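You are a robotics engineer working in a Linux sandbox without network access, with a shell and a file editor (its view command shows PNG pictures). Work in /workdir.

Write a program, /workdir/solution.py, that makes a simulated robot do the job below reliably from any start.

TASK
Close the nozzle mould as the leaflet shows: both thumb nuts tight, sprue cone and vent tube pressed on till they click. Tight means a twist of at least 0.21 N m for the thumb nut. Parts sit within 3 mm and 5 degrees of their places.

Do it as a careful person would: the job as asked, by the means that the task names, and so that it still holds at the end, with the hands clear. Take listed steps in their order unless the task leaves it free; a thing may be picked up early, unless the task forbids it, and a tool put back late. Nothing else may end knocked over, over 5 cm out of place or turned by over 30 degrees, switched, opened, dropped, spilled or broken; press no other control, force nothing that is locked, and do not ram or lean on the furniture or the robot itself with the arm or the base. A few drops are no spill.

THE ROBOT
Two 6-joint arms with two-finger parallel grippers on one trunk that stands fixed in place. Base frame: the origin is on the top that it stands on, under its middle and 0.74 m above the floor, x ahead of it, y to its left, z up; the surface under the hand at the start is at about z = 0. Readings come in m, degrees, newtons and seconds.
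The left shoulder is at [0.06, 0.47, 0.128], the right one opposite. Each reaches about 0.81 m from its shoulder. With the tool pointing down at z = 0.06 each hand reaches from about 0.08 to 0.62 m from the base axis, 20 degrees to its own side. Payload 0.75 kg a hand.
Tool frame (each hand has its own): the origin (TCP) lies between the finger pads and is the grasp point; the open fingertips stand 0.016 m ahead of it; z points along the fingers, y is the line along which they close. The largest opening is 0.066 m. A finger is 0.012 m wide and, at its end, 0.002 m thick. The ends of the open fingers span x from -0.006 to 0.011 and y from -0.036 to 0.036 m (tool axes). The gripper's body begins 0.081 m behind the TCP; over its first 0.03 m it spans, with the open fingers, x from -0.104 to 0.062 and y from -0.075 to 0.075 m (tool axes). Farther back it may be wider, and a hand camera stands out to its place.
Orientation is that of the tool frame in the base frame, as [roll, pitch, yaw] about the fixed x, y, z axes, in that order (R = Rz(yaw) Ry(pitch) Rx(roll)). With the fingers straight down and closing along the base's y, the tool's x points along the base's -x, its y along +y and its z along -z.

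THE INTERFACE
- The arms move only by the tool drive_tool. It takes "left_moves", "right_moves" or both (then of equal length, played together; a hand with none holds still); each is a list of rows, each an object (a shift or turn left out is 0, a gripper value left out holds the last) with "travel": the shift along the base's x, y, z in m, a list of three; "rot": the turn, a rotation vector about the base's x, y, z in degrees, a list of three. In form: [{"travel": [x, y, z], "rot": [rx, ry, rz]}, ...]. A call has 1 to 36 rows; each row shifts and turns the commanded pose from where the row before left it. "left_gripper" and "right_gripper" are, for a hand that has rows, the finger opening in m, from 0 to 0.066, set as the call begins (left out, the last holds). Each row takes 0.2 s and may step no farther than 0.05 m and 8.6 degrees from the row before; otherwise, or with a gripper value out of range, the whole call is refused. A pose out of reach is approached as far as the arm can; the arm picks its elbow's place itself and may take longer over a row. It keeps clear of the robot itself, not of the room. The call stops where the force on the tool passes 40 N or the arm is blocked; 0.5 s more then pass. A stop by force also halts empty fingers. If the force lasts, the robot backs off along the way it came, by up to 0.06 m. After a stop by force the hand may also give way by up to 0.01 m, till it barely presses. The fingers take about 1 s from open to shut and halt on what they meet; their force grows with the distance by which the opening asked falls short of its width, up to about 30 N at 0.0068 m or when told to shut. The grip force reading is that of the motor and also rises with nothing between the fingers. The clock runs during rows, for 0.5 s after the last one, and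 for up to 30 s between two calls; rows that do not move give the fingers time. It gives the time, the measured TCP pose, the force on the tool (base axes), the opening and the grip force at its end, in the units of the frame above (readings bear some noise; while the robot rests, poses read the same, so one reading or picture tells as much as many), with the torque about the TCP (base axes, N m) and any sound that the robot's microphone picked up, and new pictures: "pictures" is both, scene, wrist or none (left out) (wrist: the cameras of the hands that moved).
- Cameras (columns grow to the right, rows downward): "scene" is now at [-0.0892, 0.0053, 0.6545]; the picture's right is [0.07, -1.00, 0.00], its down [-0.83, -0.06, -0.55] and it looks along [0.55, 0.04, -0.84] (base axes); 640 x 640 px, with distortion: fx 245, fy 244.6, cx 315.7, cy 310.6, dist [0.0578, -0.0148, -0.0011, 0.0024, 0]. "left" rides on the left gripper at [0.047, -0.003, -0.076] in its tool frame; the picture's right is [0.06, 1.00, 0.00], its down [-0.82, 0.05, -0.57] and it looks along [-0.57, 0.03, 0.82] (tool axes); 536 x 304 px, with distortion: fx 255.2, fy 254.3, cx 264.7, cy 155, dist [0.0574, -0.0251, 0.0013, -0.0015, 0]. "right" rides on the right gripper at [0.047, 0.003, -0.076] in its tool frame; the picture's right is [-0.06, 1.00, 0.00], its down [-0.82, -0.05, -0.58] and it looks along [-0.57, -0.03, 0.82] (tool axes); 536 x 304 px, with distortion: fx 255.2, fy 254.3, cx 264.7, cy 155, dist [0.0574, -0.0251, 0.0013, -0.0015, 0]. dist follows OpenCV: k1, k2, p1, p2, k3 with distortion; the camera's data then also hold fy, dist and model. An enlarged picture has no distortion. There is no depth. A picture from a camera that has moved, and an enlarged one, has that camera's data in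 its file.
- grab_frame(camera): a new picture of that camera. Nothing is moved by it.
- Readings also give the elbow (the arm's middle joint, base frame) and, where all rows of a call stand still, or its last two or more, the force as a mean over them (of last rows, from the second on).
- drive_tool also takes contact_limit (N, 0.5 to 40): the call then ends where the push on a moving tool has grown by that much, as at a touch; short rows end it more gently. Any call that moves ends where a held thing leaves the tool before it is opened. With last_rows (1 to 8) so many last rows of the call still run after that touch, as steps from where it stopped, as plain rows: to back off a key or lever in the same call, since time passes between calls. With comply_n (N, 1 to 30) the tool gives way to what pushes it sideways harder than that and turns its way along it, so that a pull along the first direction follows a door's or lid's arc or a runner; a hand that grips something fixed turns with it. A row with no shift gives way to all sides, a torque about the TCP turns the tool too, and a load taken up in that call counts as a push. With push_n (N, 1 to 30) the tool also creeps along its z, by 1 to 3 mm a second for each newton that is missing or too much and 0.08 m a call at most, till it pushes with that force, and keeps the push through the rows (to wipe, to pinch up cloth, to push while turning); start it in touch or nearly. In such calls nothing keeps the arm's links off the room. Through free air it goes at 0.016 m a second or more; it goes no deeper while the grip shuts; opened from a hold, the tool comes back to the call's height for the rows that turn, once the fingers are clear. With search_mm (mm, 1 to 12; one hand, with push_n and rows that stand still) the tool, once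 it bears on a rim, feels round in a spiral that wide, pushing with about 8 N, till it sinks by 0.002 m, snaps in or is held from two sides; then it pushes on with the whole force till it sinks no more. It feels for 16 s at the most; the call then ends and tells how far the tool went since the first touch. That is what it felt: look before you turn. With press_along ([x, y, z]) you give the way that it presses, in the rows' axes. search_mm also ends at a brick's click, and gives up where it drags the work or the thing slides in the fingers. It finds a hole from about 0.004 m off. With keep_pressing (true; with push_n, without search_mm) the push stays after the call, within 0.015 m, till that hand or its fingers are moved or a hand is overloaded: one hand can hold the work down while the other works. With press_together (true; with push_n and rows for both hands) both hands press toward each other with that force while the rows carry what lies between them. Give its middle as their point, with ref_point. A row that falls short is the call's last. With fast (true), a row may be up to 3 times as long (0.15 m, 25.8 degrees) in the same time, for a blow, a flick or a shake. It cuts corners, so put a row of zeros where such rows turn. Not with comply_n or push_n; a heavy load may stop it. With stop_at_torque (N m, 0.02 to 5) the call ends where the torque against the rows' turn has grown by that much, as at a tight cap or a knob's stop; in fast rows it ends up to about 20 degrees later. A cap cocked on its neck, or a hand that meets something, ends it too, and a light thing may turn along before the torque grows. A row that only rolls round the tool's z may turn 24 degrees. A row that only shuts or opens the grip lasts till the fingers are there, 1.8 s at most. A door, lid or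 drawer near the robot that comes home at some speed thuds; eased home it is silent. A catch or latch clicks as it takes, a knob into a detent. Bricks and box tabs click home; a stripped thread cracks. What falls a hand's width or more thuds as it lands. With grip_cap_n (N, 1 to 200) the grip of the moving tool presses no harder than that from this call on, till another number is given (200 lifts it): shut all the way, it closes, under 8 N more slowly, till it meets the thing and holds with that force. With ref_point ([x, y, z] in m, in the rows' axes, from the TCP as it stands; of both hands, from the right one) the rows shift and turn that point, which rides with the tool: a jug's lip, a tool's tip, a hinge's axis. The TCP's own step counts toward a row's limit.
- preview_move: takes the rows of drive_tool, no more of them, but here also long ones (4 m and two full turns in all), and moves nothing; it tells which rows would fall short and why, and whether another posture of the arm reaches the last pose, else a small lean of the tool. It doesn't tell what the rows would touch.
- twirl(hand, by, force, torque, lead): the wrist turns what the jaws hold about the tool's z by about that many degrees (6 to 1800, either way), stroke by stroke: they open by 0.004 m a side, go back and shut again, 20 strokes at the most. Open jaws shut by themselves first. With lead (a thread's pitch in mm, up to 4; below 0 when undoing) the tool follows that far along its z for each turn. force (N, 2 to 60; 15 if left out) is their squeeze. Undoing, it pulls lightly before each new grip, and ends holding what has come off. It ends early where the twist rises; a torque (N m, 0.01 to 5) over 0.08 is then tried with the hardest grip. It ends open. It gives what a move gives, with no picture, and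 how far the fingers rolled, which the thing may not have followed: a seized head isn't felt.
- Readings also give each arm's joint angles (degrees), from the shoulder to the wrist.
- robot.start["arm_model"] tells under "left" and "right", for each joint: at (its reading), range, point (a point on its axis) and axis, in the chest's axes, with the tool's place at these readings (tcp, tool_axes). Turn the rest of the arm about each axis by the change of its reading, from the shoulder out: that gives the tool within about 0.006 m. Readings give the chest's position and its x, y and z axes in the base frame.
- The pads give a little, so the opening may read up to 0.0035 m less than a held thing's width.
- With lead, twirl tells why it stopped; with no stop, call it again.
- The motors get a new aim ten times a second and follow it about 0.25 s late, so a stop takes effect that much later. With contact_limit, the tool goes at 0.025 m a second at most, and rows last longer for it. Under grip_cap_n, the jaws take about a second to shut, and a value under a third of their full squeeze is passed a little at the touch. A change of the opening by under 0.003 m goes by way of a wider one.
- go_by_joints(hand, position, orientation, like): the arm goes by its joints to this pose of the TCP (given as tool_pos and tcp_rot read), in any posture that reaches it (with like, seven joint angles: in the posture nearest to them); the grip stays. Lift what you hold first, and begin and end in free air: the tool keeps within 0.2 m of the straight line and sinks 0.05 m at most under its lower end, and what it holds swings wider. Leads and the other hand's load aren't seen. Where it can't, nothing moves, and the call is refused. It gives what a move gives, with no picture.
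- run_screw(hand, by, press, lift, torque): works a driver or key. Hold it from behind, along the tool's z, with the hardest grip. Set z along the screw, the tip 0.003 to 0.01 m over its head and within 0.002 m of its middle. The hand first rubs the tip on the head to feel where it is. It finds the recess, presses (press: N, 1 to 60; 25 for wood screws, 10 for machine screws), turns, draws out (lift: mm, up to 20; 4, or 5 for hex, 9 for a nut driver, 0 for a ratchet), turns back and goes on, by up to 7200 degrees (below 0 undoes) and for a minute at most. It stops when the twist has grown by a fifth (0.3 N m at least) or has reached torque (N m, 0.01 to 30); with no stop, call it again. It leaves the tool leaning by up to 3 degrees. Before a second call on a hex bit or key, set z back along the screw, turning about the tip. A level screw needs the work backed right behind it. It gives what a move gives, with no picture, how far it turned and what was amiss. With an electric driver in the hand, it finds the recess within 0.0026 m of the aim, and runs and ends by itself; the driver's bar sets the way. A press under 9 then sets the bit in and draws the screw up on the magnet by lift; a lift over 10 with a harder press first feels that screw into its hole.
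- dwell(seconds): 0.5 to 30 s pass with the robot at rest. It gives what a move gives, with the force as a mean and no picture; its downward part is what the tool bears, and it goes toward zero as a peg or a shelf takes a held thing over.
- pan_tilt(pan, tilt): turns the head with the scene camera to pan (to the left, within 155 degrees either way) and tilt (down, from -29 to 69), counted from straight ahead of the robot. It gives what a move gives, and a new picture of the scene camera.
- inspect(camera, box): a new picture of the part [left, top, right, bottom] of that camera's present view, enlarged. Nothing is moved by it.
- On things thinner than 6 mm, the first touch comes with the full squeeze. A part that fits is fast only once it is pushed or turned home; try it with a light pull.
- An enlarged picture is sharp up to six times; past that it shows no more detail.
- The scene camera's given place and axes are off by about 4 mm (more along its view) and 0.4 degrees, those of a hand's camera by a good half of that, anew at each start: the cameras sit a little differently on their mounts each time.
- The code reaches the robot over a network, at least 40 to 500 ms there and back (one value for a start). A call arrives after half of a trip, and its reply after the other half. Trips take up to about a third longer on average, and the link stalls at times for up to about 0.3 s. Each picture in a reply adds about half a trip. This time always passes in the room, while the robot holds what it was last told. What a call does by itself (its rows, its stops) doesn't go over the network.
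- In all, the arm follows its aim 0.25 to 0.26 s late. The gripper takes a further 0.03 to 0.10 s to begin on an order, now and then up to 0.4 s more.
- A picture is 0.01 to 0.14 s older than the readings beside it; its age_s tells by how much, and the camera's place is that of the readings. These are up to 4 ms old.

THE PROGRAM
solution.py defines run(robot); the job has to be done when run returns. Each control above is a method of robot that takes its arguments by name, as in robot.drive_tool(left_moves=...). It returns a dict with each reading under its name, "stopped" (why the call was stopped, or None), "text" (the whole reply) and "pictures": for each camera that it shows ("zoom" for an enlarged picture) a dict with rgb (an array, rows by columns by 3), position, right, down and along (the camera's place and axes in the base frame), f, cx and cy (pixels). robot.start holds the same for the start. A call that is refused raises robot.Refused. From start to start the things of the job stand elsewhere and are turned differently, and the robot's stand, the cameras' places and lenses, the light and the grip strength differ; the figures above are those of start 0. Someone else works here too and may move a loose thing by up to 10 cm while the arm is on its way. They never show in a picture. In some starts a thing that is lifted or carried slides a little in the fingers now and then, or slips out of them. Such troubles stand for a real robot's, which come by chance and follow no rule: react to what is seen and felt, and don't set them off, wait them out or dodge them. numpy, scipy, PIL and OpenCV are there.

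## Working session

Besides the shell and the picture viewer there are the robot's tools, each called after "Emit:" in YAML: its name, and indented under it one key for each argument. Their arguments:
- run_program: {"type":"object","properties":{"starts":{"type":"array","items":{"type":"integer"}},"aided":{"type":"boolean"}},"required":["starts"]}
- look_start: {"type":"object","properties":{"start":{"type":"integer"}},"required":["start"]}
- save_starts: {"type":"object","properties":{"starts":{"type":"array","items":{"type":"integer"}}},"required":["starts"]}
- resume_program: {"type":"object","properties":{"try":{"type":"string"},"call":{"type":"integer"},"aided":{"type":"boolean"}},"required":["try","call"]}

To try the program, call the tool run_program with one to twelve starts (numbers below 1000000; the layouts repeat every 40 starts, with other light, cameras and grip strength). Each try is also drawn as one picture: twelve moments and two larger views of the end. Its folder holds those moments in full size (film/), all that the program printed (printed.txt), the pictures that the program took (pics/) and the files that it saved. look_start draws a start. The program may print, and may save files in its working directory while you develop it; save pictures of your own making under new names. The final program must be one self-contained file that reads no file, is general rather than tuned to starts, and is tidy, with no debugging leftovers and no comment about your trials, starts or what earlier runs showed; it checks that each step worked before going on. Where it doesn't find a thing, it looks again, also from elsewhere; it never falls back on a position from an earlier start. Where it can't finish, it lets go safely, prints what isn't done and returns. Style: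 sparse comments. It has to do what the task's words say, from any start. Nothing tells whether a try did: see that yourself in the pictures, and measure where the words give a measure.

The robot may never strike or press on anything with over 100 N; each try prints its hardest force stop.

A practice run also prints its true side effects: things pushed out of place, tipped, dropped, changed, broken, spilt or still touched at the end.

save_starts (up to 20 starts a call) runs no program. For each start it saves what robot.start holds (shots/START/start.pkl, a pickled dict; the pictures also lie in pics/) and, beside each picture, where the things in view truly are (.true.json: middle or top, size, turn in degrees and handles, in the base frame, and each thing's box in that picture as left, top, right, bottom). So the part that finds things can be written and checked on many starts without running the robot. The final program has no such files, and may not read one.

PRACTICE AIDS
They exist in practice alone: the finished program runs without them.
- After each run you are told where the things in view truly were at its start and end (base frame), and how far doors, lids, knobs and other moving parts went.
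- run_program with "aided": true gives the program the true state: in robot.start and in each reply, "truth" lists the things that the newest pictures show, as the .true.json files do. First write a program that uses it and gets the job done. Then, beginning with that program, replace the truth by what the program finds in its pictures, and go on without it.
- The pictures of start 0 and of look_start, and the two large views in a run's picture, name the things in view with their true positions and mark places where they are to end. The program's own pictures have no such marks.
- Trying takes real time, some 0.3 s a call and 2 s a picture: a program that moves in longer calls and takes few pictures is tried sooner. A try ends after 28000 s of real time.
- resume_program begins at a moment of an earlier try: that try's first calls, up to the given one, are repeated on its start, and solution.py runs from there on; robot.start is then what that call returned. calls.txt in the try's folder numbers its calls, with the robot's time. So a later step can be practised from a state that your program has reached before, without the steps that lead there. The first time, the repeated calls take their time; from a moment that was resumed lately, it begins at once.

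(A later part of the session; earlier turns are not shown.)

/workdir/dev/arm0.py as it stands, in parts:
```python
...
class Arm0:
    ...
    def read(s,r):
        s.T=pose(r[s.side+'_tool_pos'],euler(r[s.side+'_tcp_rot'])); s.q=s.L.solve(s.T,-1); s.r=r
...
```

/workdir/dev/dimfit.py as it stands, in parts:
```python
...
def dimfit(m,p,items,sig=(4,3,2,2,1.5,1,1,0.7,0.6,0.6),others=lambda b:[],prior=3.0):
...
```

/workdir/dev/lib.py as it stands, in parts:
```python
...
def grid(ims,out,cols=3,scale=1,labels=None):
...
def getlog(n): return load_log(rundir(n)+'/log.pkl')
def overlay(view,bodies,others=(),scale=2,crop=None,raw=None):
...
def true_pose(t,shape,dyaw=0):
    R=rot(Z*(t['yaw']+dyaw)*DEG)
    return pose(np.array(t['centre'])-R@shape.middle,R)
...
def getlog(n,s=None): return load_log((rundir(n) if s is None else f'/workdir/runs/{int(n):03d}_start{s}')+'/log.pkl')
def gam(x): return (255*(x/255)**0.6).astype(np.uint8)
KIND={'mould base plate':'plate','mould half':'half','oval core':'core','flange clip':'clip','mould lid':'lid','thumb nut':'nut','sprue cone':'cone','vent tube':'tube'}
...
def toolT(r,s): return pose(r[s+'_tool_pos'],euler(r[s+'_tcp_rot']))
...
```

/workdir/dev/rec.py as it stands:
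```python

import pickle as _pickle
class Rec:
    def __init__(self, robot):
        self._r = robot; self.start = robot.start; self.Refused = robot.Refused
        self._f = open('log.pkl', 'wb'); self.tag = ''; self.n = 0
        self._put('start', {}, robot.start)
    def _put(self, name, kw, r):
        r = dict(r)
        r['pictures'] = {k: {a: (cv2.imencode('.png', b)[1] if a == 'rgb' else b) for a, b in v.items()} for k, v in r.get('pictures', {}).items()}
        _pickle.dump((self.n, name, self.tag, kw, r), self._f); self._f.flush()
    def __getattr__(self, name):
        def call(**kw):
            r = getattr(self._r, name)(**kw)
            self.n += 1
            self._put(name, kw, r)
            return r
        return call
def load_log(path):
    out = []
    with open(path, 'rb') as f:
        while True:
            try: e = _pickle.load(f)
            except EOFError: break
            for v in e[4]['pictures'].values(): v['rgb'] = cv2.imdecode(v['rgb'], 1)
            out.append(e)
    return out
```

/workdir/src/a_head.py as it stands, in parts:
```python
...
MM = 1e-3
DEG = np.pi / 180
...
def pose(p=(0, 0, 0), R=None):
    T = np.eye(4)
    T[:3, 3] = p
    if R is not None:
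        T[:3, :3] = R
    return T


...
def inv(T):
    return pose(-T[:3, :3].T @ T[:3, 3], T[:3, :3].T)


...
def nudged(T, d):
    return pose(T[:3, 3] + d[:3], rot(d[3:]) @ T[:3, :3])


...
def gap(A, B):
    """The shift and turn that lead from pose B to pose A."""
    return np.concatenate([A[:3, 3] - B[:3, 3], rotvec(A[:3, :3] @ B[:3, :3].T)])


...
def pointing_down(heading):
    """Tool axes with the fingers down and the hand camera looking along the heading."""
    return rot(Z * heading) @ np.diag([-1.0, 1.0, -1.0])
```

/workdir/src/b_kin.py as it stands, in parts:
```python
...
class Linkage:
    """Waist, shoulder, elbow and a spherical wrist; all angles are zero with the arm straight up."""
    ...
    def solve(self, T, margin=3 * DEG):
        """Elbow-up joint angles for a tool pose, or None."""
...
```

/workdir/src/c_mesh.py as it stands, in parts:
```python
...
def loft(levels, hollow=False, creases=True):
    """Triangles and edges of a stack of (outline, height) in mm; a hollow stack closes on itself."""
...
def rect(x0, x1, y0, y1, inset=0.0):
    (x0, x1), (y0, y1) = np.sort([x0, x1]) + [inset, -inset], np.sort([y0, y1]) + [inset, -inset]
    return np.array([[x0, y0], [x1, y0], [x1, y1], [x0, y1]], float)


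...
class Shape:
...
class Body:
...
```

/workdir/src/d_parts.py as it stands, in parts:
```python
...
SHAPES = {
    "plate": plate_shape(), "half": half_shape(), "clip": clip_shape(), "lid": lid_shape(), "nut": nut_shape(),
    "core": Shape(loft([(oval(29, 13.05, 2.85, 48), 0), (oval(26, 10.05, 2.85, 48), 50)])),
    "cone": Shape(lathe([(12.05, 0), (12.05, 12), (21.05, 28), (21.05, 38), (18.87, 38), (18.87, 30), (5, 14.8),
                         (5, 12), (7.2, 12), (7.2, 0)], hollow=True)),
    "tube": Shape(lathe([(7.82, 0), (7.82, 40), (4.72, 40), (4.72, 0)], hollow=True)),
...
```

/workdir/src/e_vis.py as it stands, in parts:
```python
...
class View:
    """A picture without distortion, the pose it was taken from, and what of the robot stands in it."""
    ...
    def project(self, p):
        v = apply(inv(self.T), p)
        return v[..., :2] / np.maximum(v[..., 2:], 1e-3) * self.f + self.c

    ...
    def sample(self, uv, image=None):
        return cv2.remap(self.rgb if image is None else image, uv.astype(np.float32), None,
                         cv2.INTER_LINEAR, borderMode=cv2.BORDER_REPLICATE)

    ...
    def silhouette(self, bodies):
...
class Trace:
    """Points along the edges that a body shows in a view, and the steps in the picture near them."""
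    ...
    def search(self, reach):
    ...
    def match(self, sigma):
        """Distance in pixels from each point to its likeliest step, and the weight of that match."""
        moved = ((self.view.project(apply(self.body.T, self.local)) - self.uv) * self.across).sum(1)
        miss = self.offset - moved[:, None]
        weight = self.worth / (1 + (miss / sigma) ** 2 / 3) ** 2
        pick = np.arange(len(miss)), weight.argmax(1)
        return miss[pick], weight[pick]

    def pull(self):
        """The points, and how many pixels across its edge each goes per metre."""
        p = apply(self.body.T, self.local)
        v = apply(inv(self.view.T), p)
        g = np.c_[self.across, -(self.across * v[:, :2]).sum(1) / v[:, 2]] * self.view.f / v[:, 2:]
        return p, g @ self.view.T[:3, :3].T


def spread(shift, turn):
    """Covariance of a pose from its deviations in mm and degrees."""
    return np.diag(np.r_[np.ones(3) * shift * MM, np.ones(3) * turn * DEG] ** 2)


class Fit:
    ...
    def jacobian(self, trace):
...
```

View /tmp/m.png

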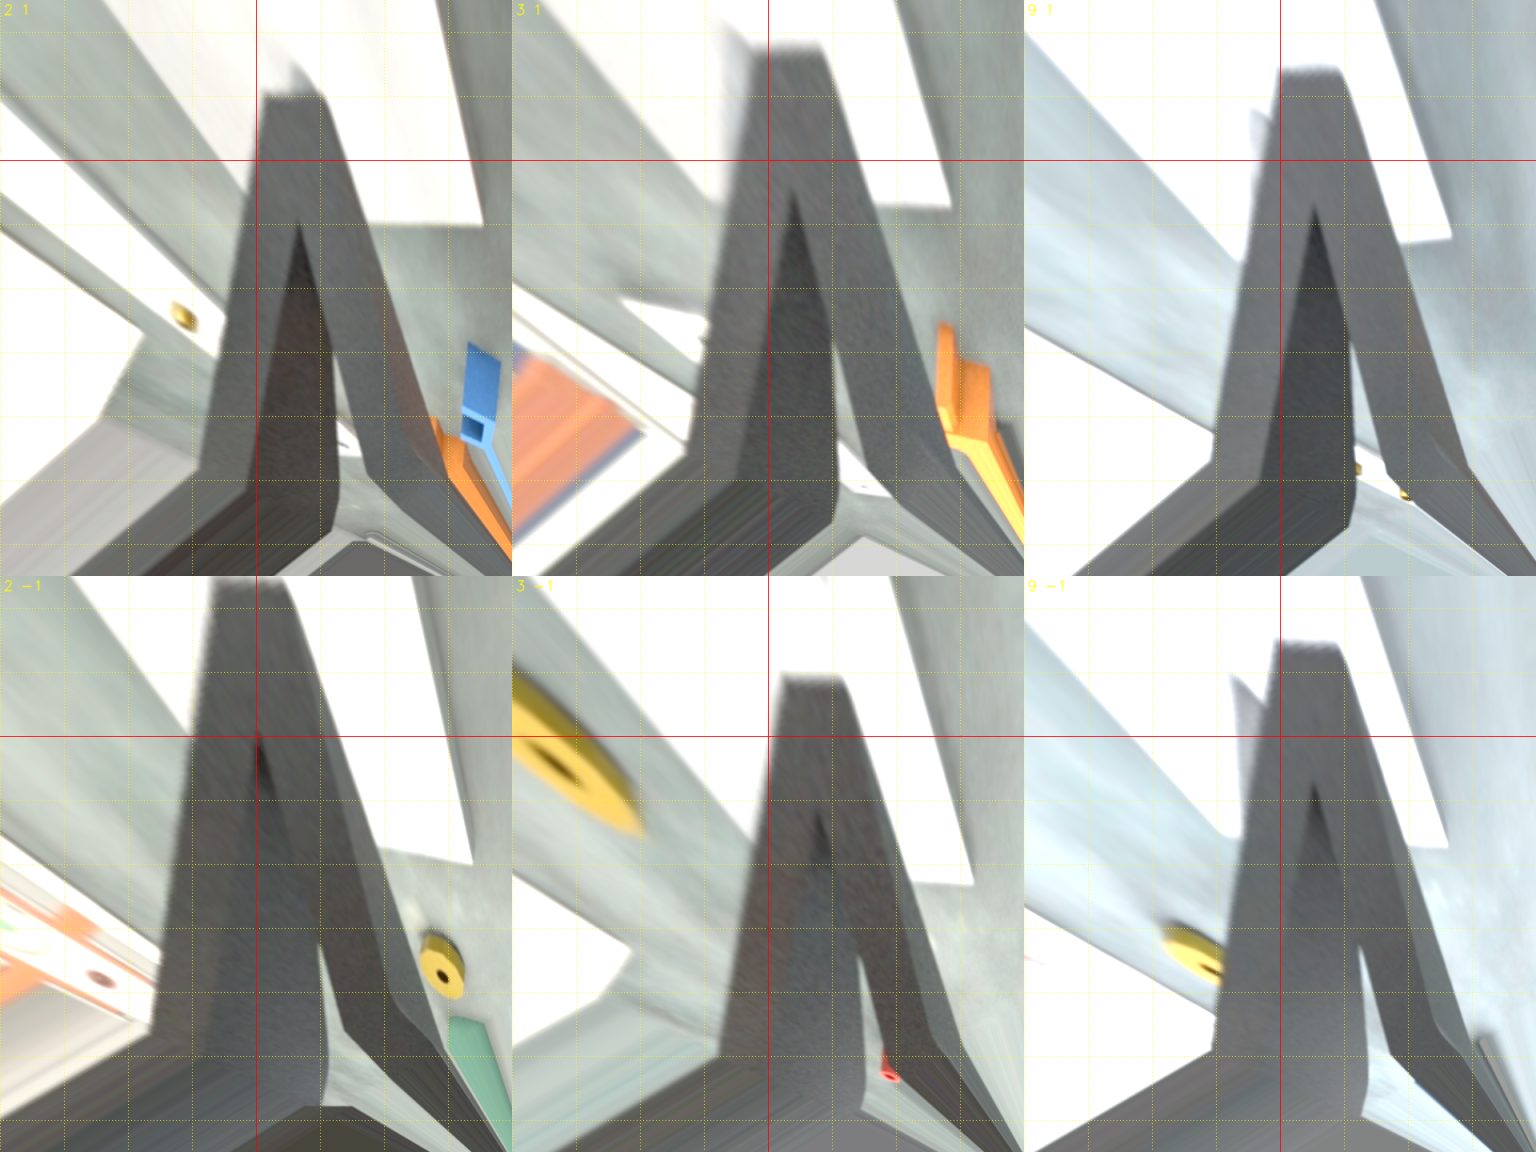

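View /tmp/m2.png

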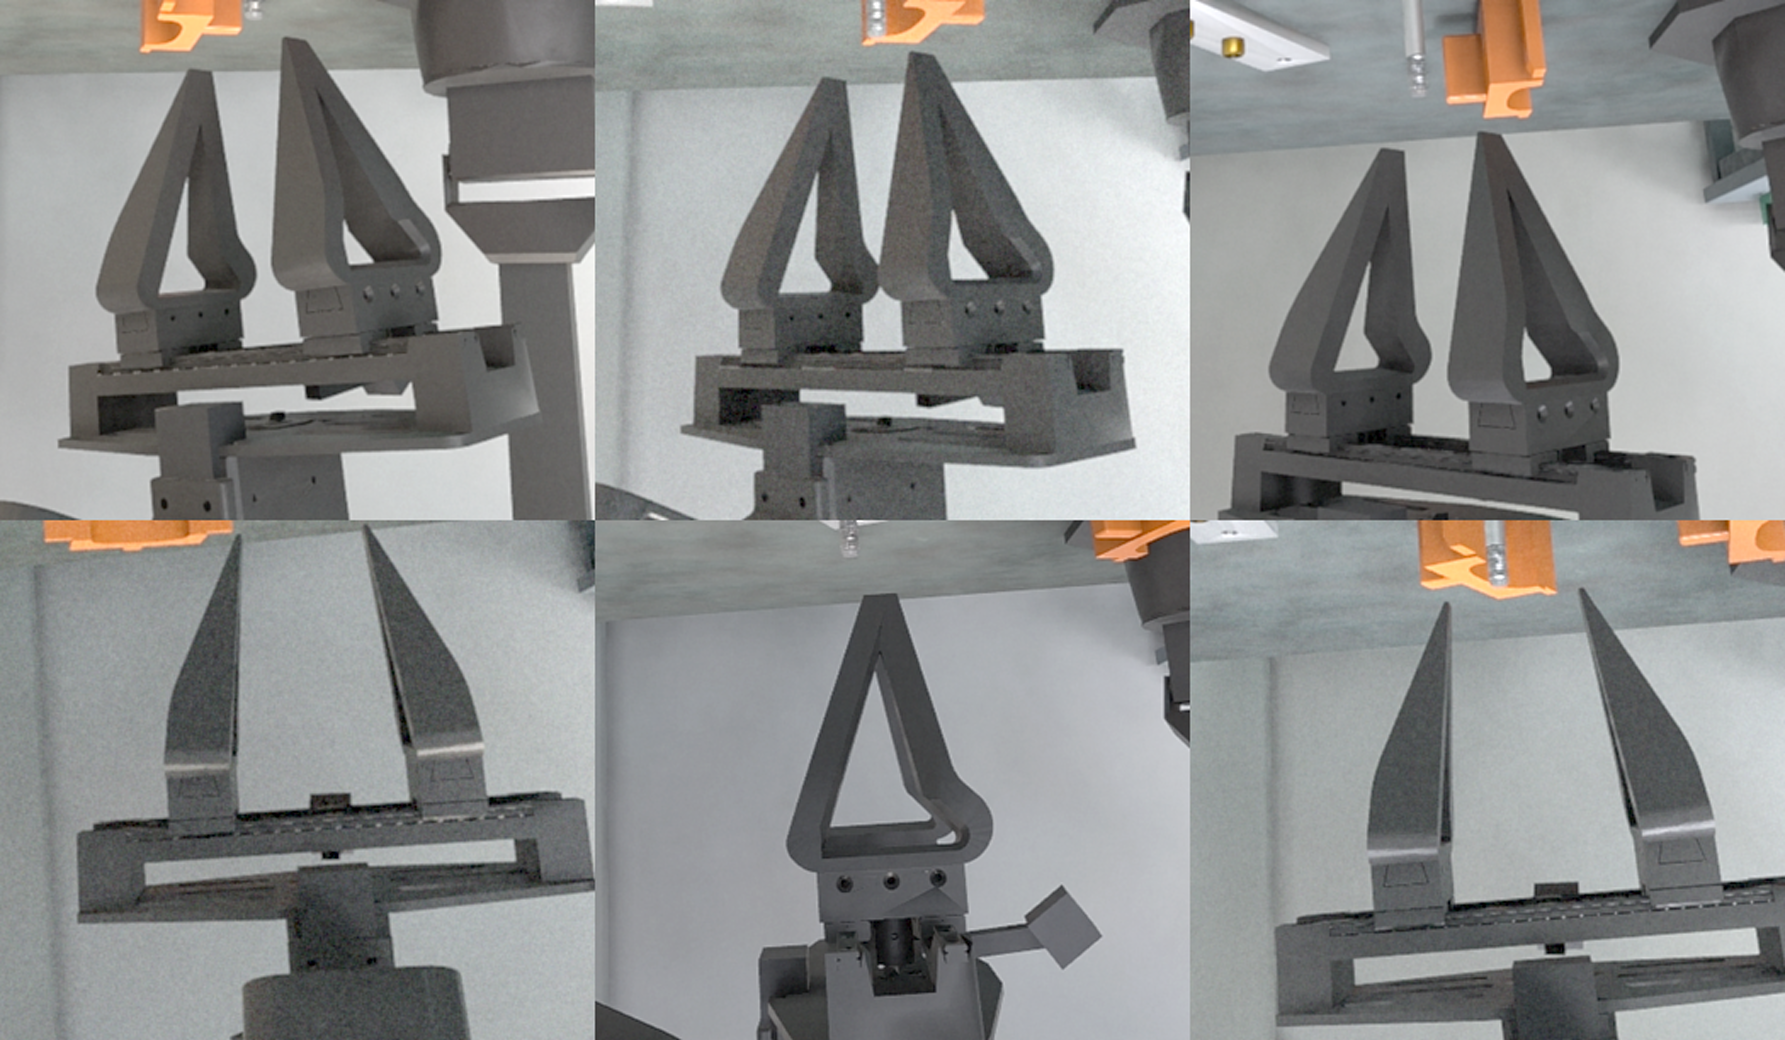

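```bash
cd /workdir && cat dev/dimfit.py && head -20 dev/params.py
```

```text
exec(open('/workdir/dev/lib.py').read()); exec(open('/workdir/dev/params.py').read())
def dimfit(m,p,items,sig=(4,3,2,2,1.5,1,1,0.7,0.6,0.6),others=lambda b:[],prior=3.0):
    keys=list(p); p0=dict(p)
    for s in sig:
        sh=m(p); D=[]
        for k in keys:
            q=dict(p);q[k]+=0.01; D.append((m(q).ends-sh.ends)/0.01)
        D=np.array(D); n=len(keys)
        H=np.eye(n)/prior**2; g=np.array([p0[k]-p[k] for k in keys])/prior**2; back=[]
        for vs,b in items:
            b.shape=sh; acc=[]
            for v in vs if isinstance(vs,list) else [vs]:
                t=Trace(v,b,others(b),spacing=2.5,most=1500)
                if len(t.uv)<4: continue
                t.search(2.5*s+1); miss,w=t.match(s); w=w/max(s,1)**2
                P,G=t.pull()
                dl=D[:,t.edge,0]*(1-t.share)+D[:,t.edge,1]*t.share
                acc.append((np.einsum('kni,ni->nk',dl@b.T[:3,:3].T,G),np.c_[G,np.cross(P-b.T[:3,3],G)],miss,w))
            A,B,miss,w=(np.concatenate(x) for x in zip(*acc))
            Hb=np.linalg.inv((B.T*w)@B+np.linalg.inv(spread(10,3))); AB=(A.T*w)@B; gb=(B.T*w)@miss
            H+=(A.T*w)@A-AB@Hb@AB.T; g+=(A.T*w)@miss-AB@Hb@gb; back.append((b,Hb,AB,gb))
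        d=np.linalg.solve(H,g)
        for k,x in zip(keys,d): p[k]+=x
        for b,Hb,AB,gb in back: b.T=nudged(b.T,Hb@(gb-AB.T@d))
    sd=np.sqrt(np.diag(np.linalg.inv(H)))
    print('  ',', '.join(f'{k}={p[k]:.2f}({e:.2f})' for k,e in zip(keys,sd)))
if __name__=='__main__':
    log=getlog(6)+[(e[0]+1000,)+e[1:] for e in getlog(5) if e[0]<19 or 79<e[0]<115 or e[0] in(124,135)]
    ims=[];lab=[]
    for nm,(m,p,c) in MODELS.items():
      for rep in range(2):
        sh=m(p); items=[];ns=[]
        for n,name,tag,kw,r in log:
            if name!='inspect' or tag[0]['name']!=nm: continue
            best=None
            for dy in (0,180) if nm in ('mould lid',) else (0,18) if 'nut' in nm else (0,):
                b=Body(sh,true_pose(tag[0],sh,dy),c); v=View(r['pictures']['zoom'])
                aim_view(v,[b],[],v.f*7*DEG)
                F=Fit([(v,b)],{b:spread(10,4)},reach=20)
                if best is None or F.support()[1]>best[0]: best=F.support()[1],v,b,dy
            if best[0]>0.45+0.1*rep: items.append(best[1:3]);ns.append((n,round(float(best[0]),2),best[3]))
        print(nm,len(items),np.mean([x[1] for x in ns]),np.mean([x[2] for x in ns]))
        dimfit(m,p,items)
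      for (n,*_),(v,b) in zip(ns,items):
            if n in (21,17,74,141,137,177,188,40,121): ims.append(overlay(v,[b],scale=1.2));lab.append(n)
    grid(ims,'/tmp/m.png',3,1,lab)
def m_plate(p):
    H=p['H']
    P=[block(-p['L'],p['L'],-p['W'],p['W'],[(-p['r'],0),(0,H)]),
       block(-p['kx'],p['kx'],-p['ky'],p['ky'],[(0,H),(0,p['kz']-p['kh']),(p['kc'],p['kz'])])]
    for s in (1,-1):
        P.append(lathe([(p['sr'],H),(p['sr'],p['st']),(p['tr'],p['st']+0.01),(p['tr'],p['sz']-p['sh']),(p['tr']-p['sc'],p['sz'])],x=s*78,n=24))
        pr=[(0,H),(0,p['fz']-p['fh']),(p['fc'],p['fz'])]
        P.append(block(-p['fx'],p['fx'],s*p['fy0'],s*p['fy1'],pr))
        for e in (1,-1):
            P.append(block(e*p['ex0'],e*p['ex1'],s*p['ey0'],s*p['ey1'],pr))
    return Shape(*P)
p_plate=dict(L=104,W=54,H=10,r=1,kx=15,ky=5,kz=24,kh=1.5,kc=1.5,sr=3.9,st=78,tr=4,sz=92,sh=1.5,sc=1,fz=17,fh=1.5,fc=1.5,fx=53.6,fy0=30.6,fy1=37.6,ex0=46.6,ex1=53.6,ey0=20,ey1=31.5)
def m_half(p):
    def outl(a,b):
        o=oval(a,b,p['pw'],n=40)[:21]
        return np.vstack([[[p['bx'],0],[p['bx'],p['by']],[-p['bx'],p['by']],[-p['bx'],0]],o[::-1]])
    P=[loft([(outl(p['a0'],p['b0']),0),(outl(p['a1'],p['b1']),p['H'])]),
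       block(-p['hx'],p['hx'],p['by']-3,p['hy'],rounded(p['hz0'],p['hz1'],p['hr']),creases=False)]
    for s in (1,-1):
        P.append(loft([(rect(s*(p['bx']-1),s*64,0,t),z) for t,z in ((p['t0'],0),(p['t0'],p['z0']),(p['t1'],p['z1']))]))
```

```bash
cd /workdir && cat > dev/fingerfit.py <<'E'
__name__='x'
exec(open('/workdir/dev/dimfit.py').read())
def m_f(p,w):
    return Shape(*[loft([(rect(p['x0b'],p['x1b'],s*(w/2+p['yib']),s*(w/2+p['yob'])),-29),(rect(p['x0'],p['x1'],s*(w/2+p['yi']),s*(w/2+p['yo'])),p['z'])]) for s in (1,-1)])
def root(w):
    return Shape(*[loft([(rect(a,b,s*(w/2+c),s*(w/2+d)),z) for a,b,c,d,z in ((-20,26,3,27,-81),(-26,34,3,27,-55),(-23,33,3,26,-42),(-19,23,2.5,24,-32),(-18,21,2.5,21,-28))]) for s in (1,-1)])
p=dict(x0=-2,x1=7,yi=1,yo=2.5,z=16,x0b=-17,x1b=21,yib=3.2,yob=21)
items=[]
def add(r,side):
    v=View(r['pictures'][side]); v.T=inv(toolT(r,side))@v.T; v.w=round(r[side+'_gripper_width']*1000); return v
for s in (2,3,9,21,27,35):
    items.append([add(r,'left') for n,name,tag,kw,r in getlog(7,s) if tag==('finger',) and 'left' in r['pictures']])
for s in range(40):
    r=pickle.load(open(f'/workdir/shots/{s}/start.pkl','rb'))
    for side in('left','right'): items.append([add(r,side)])
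Ts=[np.eye(4) for _ in items]; keys=list(p); p0=dict(p)
roots={w:root(w) for w in (66,33,4)}
for s in (6,6,4,4,3,2,2,1.5,1,1,0.7,0.6,0.6):
    sh={w:m_f(p,w) for w in roots}; D={}
    for w in roots:
        D[w]=np.array([(m_f({**p,k:p[k]+0.01},w).ends-sh[w].ends)/0.01 for k in keys])
    n=len(keys); H=np.eye(n)/9; g=np.array([p0[k]-p[k] for k in keys])/9; back=[]; sup=[]
    for vs,T in zip(items,Ts):
        acc=[]
        for v in vs:
            if not hasattr(v,'T0'): v.T0=vs[0].T.copy(); v.T=v.T0.copy()
            b=Body(sh[v.w],np.eye(4)); v.screens=[Body(roots[v.w],np.eye(4))]
            t=Trace(v,b,[],spacing=3); t.search(2.5*s+1); miss,w=t.match(s); sup.append(np.mean((abs(miss)<1)[t.rim]&(w>0.03)[t.rim])); w=w/max(s,1)**2*t.rim
            P,G=t.pull(); dl=D[v.w][:,t.edge,0]*(1-t.share)+D[v.w][:,t.edge,1]*t.share
            acc.append((np.einsum('kni,ni->nk',dl,G),-np.c_[G,np.cross(P-v.T[:3,3],G)],miss,w))
        A,B,miss,w=(np.concatenate(x) for x in zip(*acc)); S=np.linalg.inv(spread(1.0,0.1))
        Hb=np.linalg.inv((B.T*w)@B+S); AB=(A.T*w)@B; gb=(B.T*w)@miss+S@gap(v.T0,v.T)
        H+=(A.T*w)@A-AB@Hb@AB.T; g+=(A.T*w)@miss-AB@Hb@gb; back.append((vs,Hb,AB,gb))
    d=np.linalg.solve(H,g)
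    for k,x in zip(keys,d): p[k]+=x
    for vs,Hb,AB,gb in back:
        for v in vs: v.T=nudged(v.T,Hb@(gb-AB.T@d))
print(', '.join(f'{k}={p[k]:.2f}({e:.2f})' for k,e in zip(keys,np.sqrt(np.diag(np.linalg.inv(H))))),np.percentile(sup,[0,10,50]))
G=np.array([gap(vs[0].T,vs[0].T0) for vs in items])/[MM,MM,MM,DEG,DEG,DEG]
print(G[6::2].mean(0),G[7::2].mean(0),G.std(0)); print(G[:6]); print(G[[6+2*s for s in (2,3,9,21,27,35)]])
grid([gam(overlay(v,[Body(sh[v.w],np.eye(4))],scale=1.7)) for vs in (items[0],items[10],items[11],items[20]) for v in vs],'/tmp/m.png',2)
E
python3 dev/fingerfit.py
```

```text
x0=-1.77(0.12), x1=8.20(0.12), yi=0.03(0.03), yo=1.79(0.10), z=16.71(0.13), x0b=-17.99(0.16), x1b=17.47(0.18), yib=4.46(0.06), yob=21.46(0.51) [0.9579 0.9745 1.    ]
[ 0.0131 -0.1432  0.7477 -0.0001  0.0048 -0.0411] [-0.0881 -0.0981 -0.7206  0.0133 -0.0092  0.024 ] [1.9    1.3972 2.5203 0.0608 0.0386 0.1057]
[[ 0.4436 -2.6755 -0.2961 -0.0561  0.0905  0.0177]
 [-1.4955  1.4498  2.7564 -0.0883 -0.0133  0.1071]
 [-1.0344 -0.2316  1.7099 -0.0827  0.0562  0.1239]
 [-0.2573 -1.6609 -0.0773 -0.0503  0.0189 -0.0993]
 [ 3.2143  0.6361 -2.4597  0.0761  0.0128 -0.1499]
 [ 2.4751 -0.3578 -2.7914  0.0452  0.015  -0.0502]]
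[[ 0.6688 -2.0101 -0.8569 -0.0126  0.0266  0.04  ]
 [-2.0633  0.9763  3.1134 -0.0562 -0.0218  0.0883]
 [-0.7956  0.0612  1.8292 -0.045   0.0366  0.0745]
 [-0.1815 -1.2406 -0.0329  0.0332  0.0086 -0.1181]
 [ 3.4177  0.7244 -2.7052  0.0373  0.0114 -0.1108]
 [ 2.4885 -0.2818 -2.9127  0.035   0.0039 -0.0395]]
```

View /tmp/m.png

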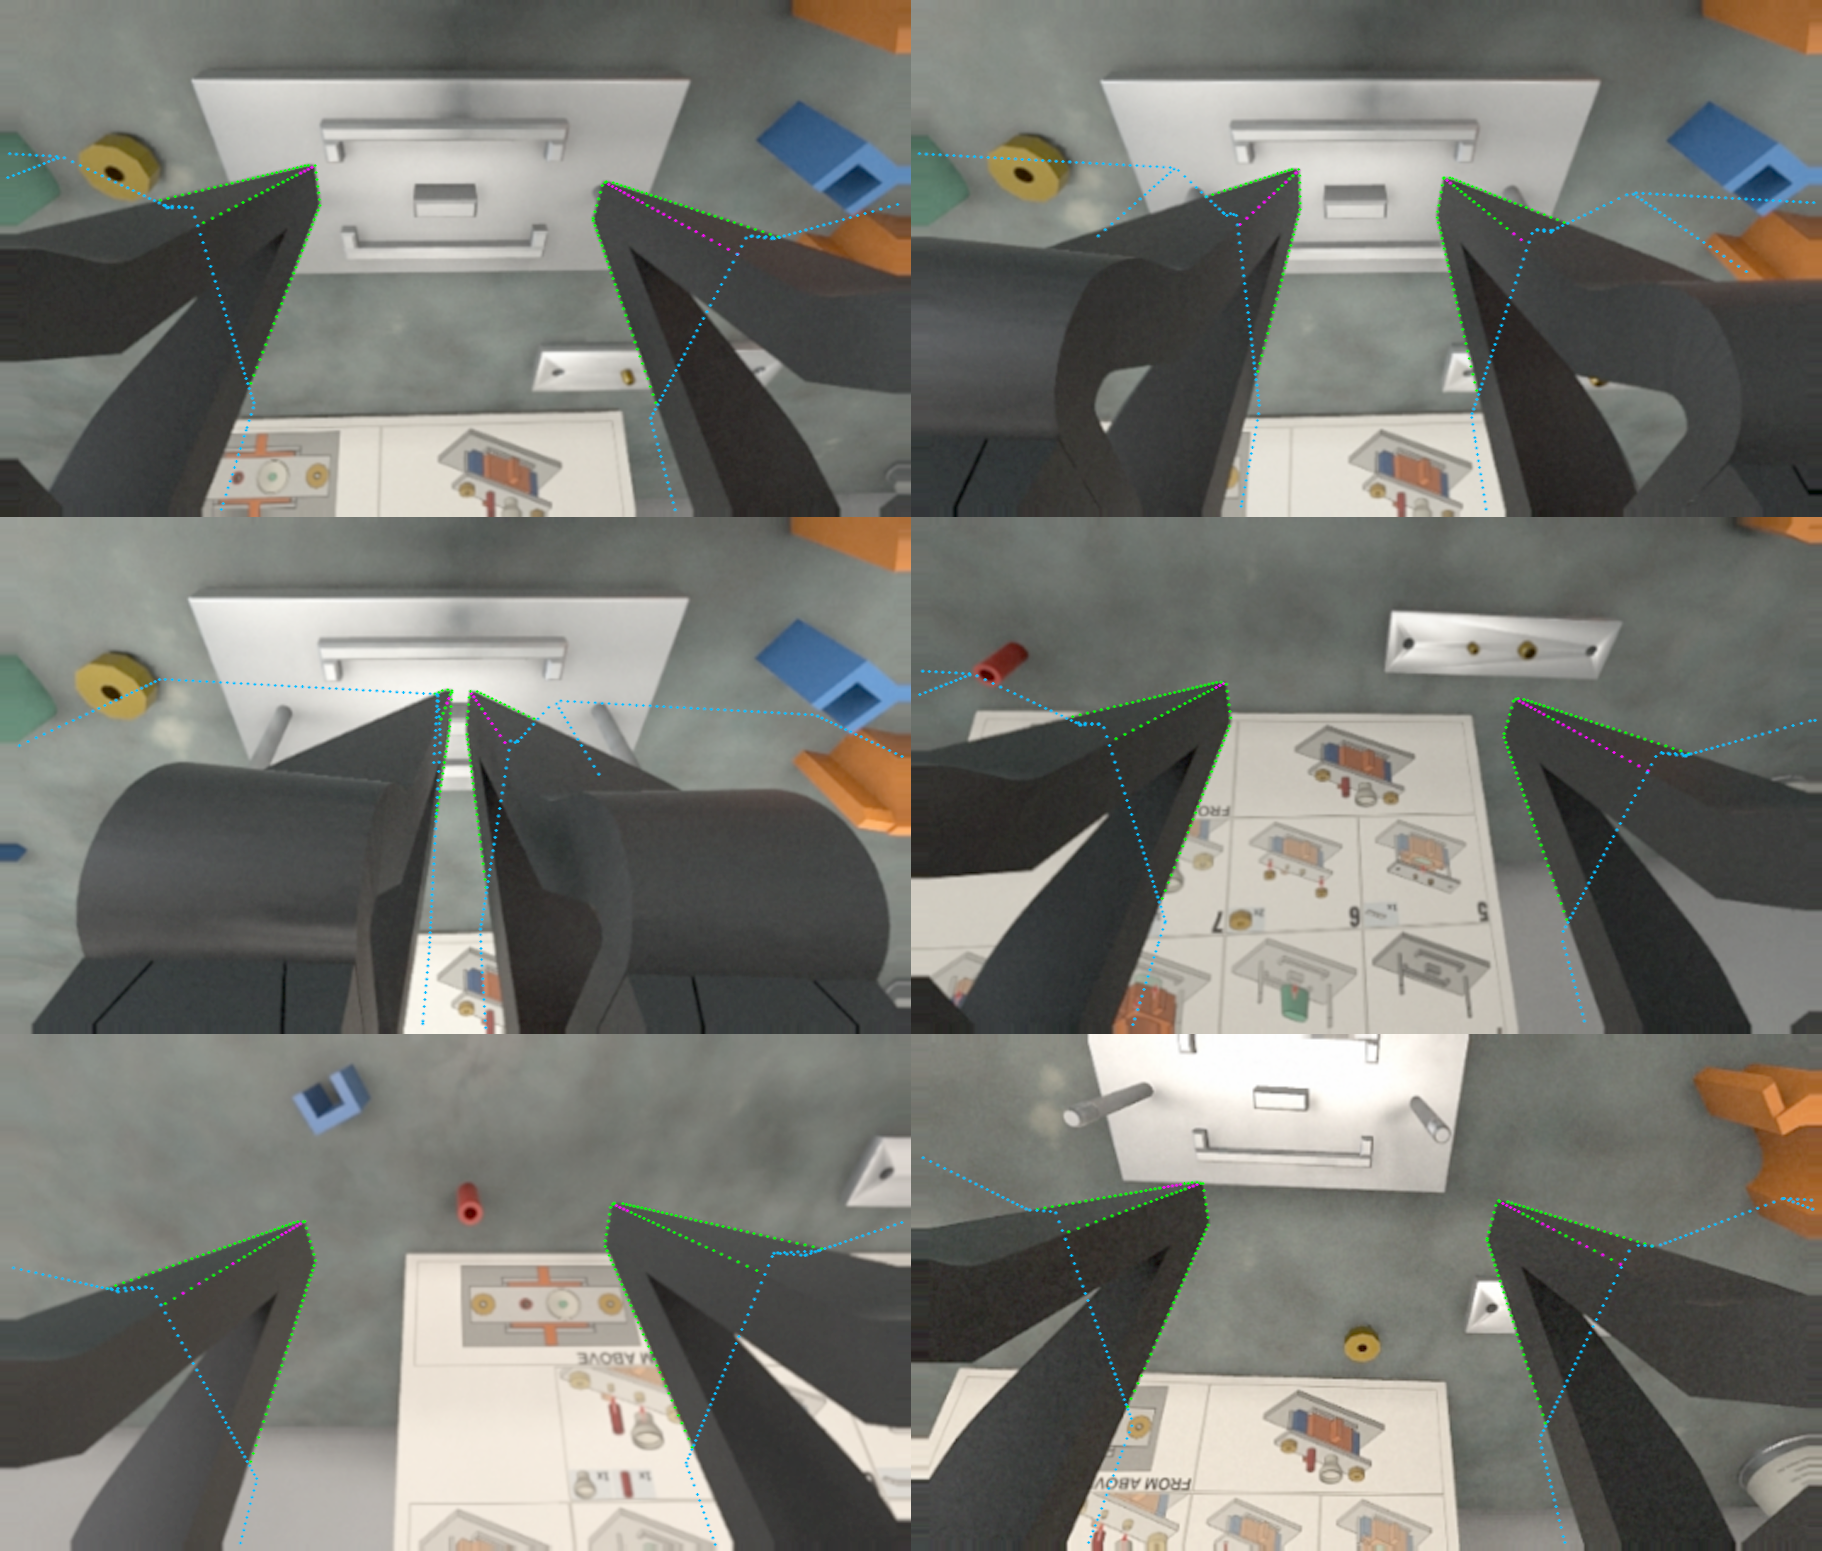

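```bash
cd /workdir && cat > /tmp/a.py <<'E'
exec(open('/workdir/dev/lib.py').read())
np.set_printoptions(precision=2)
for run,s,c in ((8,2,[0.33,0.15,0.2]),(8,3,[0.33,0.15,0.2]),(8,9,[0.33,0.15,0.2]),(9,2,[0.3,0.12,0.17]),(9,3,[0.3,0.12,0.17])):
    log=getlog(run,s)
    st=log[0][4]; L=Linkage(st['arm_model']['left'],np.array(st['chest position']))
    cmd=pose(c,pointing_down(0)); E=[];W=[]
    for n,name,tag,kw,r in log:
        if name=='drive_tool' and 'left_moves' in kw:
            for row in kw['left_moves']: cmd=nudged(cmd,np.r_[row.get('travel',[0,0,0]),np.array(row.get('rot',[0,0,0]))*DEG])
            if tag==('reset',): break
            q=L.solve(toolT(r,'left'),-1)
            if 'left_mean force' in r: E.append(L.solve(cmd,-1)-q); W.append(-L.jacobian(q).T@np.r_[r['left_ft_force'],r['left_torque']])
    E=np.array(E);W=np.array(W)
    print('kp',np.array([np.polyfit(E[:,j],W[:,j],1)[0] for j in range(6)]),'corr',np.array([np.corrcoef(E[:,j],W[:,j])[0,1] for j in range(6)]),'sd',W.std(0),'e0',np.array([-np.divide(*np.polyfit(E[:,j],W[:,j],1)[::-1]) for j in range(6)])/DEG)
# sag over the workspace from run 006
log=getlog(6); st=log[0][4]
for side in ('left','right'):
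    L=Linkage(st['arm_model'][side],np.array(st['chest position'])); cmd=toolT(st,side); D=[]
    for n,name,tag,kw,r in log:
        if name=='drive_tool' and side+'_moves' in kw:
            for row in kw[side+'_moves']: cmd=nudged(cmd,np.r_[row.get('travel',[0,0,0]),np.array(row.get('rot',[0,0,0]))*DEG])
            q=L.solve(toolT(r,side),-1); print(side,q/DEG,(L.solve(cmd,-1)-q)/DEG) if n%9==0 else 0
import collections
A=[]
for s in range(40):
    th=json.load(open(f'/workdir/shots/{s}/pics/000_scene.true.json'))['things']
    d={t['name']:t for t in th}
    A.append(d['leaflet']['centre'][:2]+[d['leaflet']['yaw']]+d['mould base plate']['centre'][:2]+[d['mould base plate']['yaw'],len([t for t in th if t['name'] in KIND])]+pickle.load(open(f'/workdir/shots/{s}/start.pkl','rb'))['head pan, tilt'])
A=np.array(A); print(A.min(0),A.max(0),(A[:,:2]-A[:,3:5]).min(0),(A[:,:2]-A[:,3:5]).max(0))
E
python3 /tmp/a.py
```

```text
kp [ 24.45  20.59 151.71  10.72  27.07   2.13] corr [0.43 0.34 0.68 0.24 0.13 0.31] sd [0.17 0.54 1.4  0.11 0.9  0.03] e0 [-0.02 -0.28 -0.46 -0.03 -0.32 -0.01]
kp [  7.28  14.2  158.11  13.22   5.23   2.63] corr [0.1  0.21 0.65 0.34 0.02 0.32] sd [0.21 0.59 1.42 0.12 0.9  0.03] e0 [ 0.07 -0.05 -0.45  0.01 -2.35 -0.05]
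kp [ 12.24   8.72 191.17   3.62  14.05   1.42] corr [0.12 0.11 0.74 0.08 0.06 0.22] sd [0.24 0.69 1.74 0.11 1.09 0.02] e0 [-0.2   0.77 -0.46 -0.22 -0.27  0.12]
kp [ 16.06  42.71 103.86  -8.    58.15   0.38] corr [ 0.15  0.35  0.26 -0.09  0.42  0.06] sd [0.23 0.44 0.88 0.13 0.46 0.02] e0 [ 0.07 -0.89  0.11  0.08  0.02 -0.25]
kp [ 19.08  20.75 -63.28   3.16  97.51   1.02] corr [ 0.16  0.25 -0.21  0.04  0.55  0.14] sd [0.23 0.37 0.96 0.11 0.61 0.02] e0 [-0.05 -0.81 -0.22 -0.13 -0.06  0.08]
left [-118.27   10.65  107.02   13.02   82.81 -152.1 ] [ 0.72  0.89  0.88 -0.77 -2.38  0.39]
left [-30.43  24.75  73.09   6.21  81.7  113.69] [ 0.02 -1.5   2.64  0.35 -3.56 -0.29]
left [ -2.18   0.6  117.13 -32.13  56.54  84.71] [-0.52  0.44  1.6  -0.42 -3.11  0.76]
left [-36.07  18.29  82.31  -6.31  82.38 -65.66] [-0.11  0.08  0.1  -0.21 -0.24  0.54]
left [ -36.4    24.68   73.46   -3.15   77.67 -140.95] [ 0.6  -0.8   1.37 -1.45 -1.84  1.06]
left [-67.71  14.6   84.7   24.25  78.9   97.7 ] [-0.4  -1.48  2.46  1.09 -3.23 -1.3 ]
left [-20.92  15.61  95.77 -28.41  76.98 107.89] [-0.33  0.01  1.73 -0.43 -3.31  0.8 ]
left [-54.96  11.82  84.84  -2.25  89.75  -9.99] [-0.65  0.93  0.87  0.95 -1.26 -0.51]
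left [-59.08  16.34  80.74  -6.43  83.47 -88.29] [ 0.09  0.05  0.39 -0.69 -0.81  0.23]
right [ 63.13  18.02  83.23  13.94 100.15  33.29] [ 0.18 -0.08 -0.31 -0.28  0.03 -0.07]Traceback (most recent call last):
  File "/tmp/a.py", line 28, in <module>
    A.append(d['leaflet']['centre'][:2]+[d['leaflet']['yaw']]+d['mould base plate']['centre'][:2]+[d['mould base plate']['yaw'],len([t for t in th if t['name'] in KIND])]+pickle.load(open(f'/workdir/shots/{s}/start.pkl','rb'))['head pan, tilt'])
             ~^^^^^^^^^^^
KeyError: 'leaflet'
```

```bash
cd /workdir && cat > /tmp/a.py <<'E'
exec(open('/workdir/dev/lib.py').read())
np.set_printoptions(precision=2)
ims=[];A=[];R=[]
for s in range(40):
    r=pickle.load(open(f'/workdir/shots/{s}/start.pkl','rb')); th=json.load(open(f'/workdir/shots/{s}/pics/000_scene.true.json'))['things']
    v=View(r['pictures']['scene'])
    y,x=np.meshgrid(np.arange(0.75,-0.65,-0.004),np.arange(0.85,-0.1,-0.004))
    im=v.sample(v.project(np.stack([x,y,0*x],-1))); g=im.mean(2); med=np.median(g[(x>0)&(x<0.5)&(abs(y)<0.4)])
    ims.append(np.clip(im/med*70,0,255).astype(np.uint8))
    row=[med]
    for nm in ('mould base plate','mould lid','sprue cone'):
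        t=[t for t in th if t['name']==nm]
        if t:
            m=v.silhouette([Body(SHAPES[KIND[nm]],true_pose(t[0],SHAPES[KIND[nm]]))]); row+=list(np.percentile(v.rgb.mean(2)[m>0],[25,60])/med)
        else: row+=[np.nan]*2
    R.append(row); A.append(r['head pan, tilt'])
    d={t['name']:t for t in th}
    if 'leaflet' in d and s%4==0: print(d['leaflet']['centre'],d['leaflet']['yaw'],d.get('mould base plate',{}).get('centre'))
print(np.nanpercentile(R,[0,5,15,50,100],axis=0),np.min(A,0),np.max(A,0))
grid(ims[:20],'/tmp/m.png',5,1,list(range(20)))
E
python3 /tmp/a.py
```

```text
[0.647, 0.086, 0.133] -91.0 [0.33, 0.05, 0.048]
[0.66, 0.189, 0.133] -92.0 [0.33, 0.15, 0.048]
[0.652, -0.022, 0.133] -93.0 [0.33, 0.05, 0.048]
[0.659, 0.127, 0.133] -89.0 [0.33, 0.15, 0.048]
[0.645, 0.165, 0.133] -84.0 [0.33, 0.15, 0.048]
[0.647, 0.136, 0.133] -86.0 [0.33, 0.15, 0.048]
[0.655, 0.152, 0.133] -89.0 [0.33, 0.15, 0.048]
[0.601, 0.163, 0.133] -92.0 [0.28, 0.15, 0.048]
[0.643, 0.208, 0.133] -85.0 [0.33, 0.15, 0.048]
[0.657, 0.065, 0.133] -91.0 [0.33, 0.15, 0.048]
[[65.98  1.31  1.64  0.37  0.66  0.81  1.37]
 [66.3   1.35  1.66  0.91  1.62  0.82  1.68]
 [70.89  1.39  1.68  0.98  1.71  0.94  1.76]
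 [81.19  1.46  1.84  1.3   1.94  1.15  1.93]
 [99.39  1.75  2.32  1.62  2.23  1.89  2.17]] [-3.3 46.4] [20.9 68.6]
```

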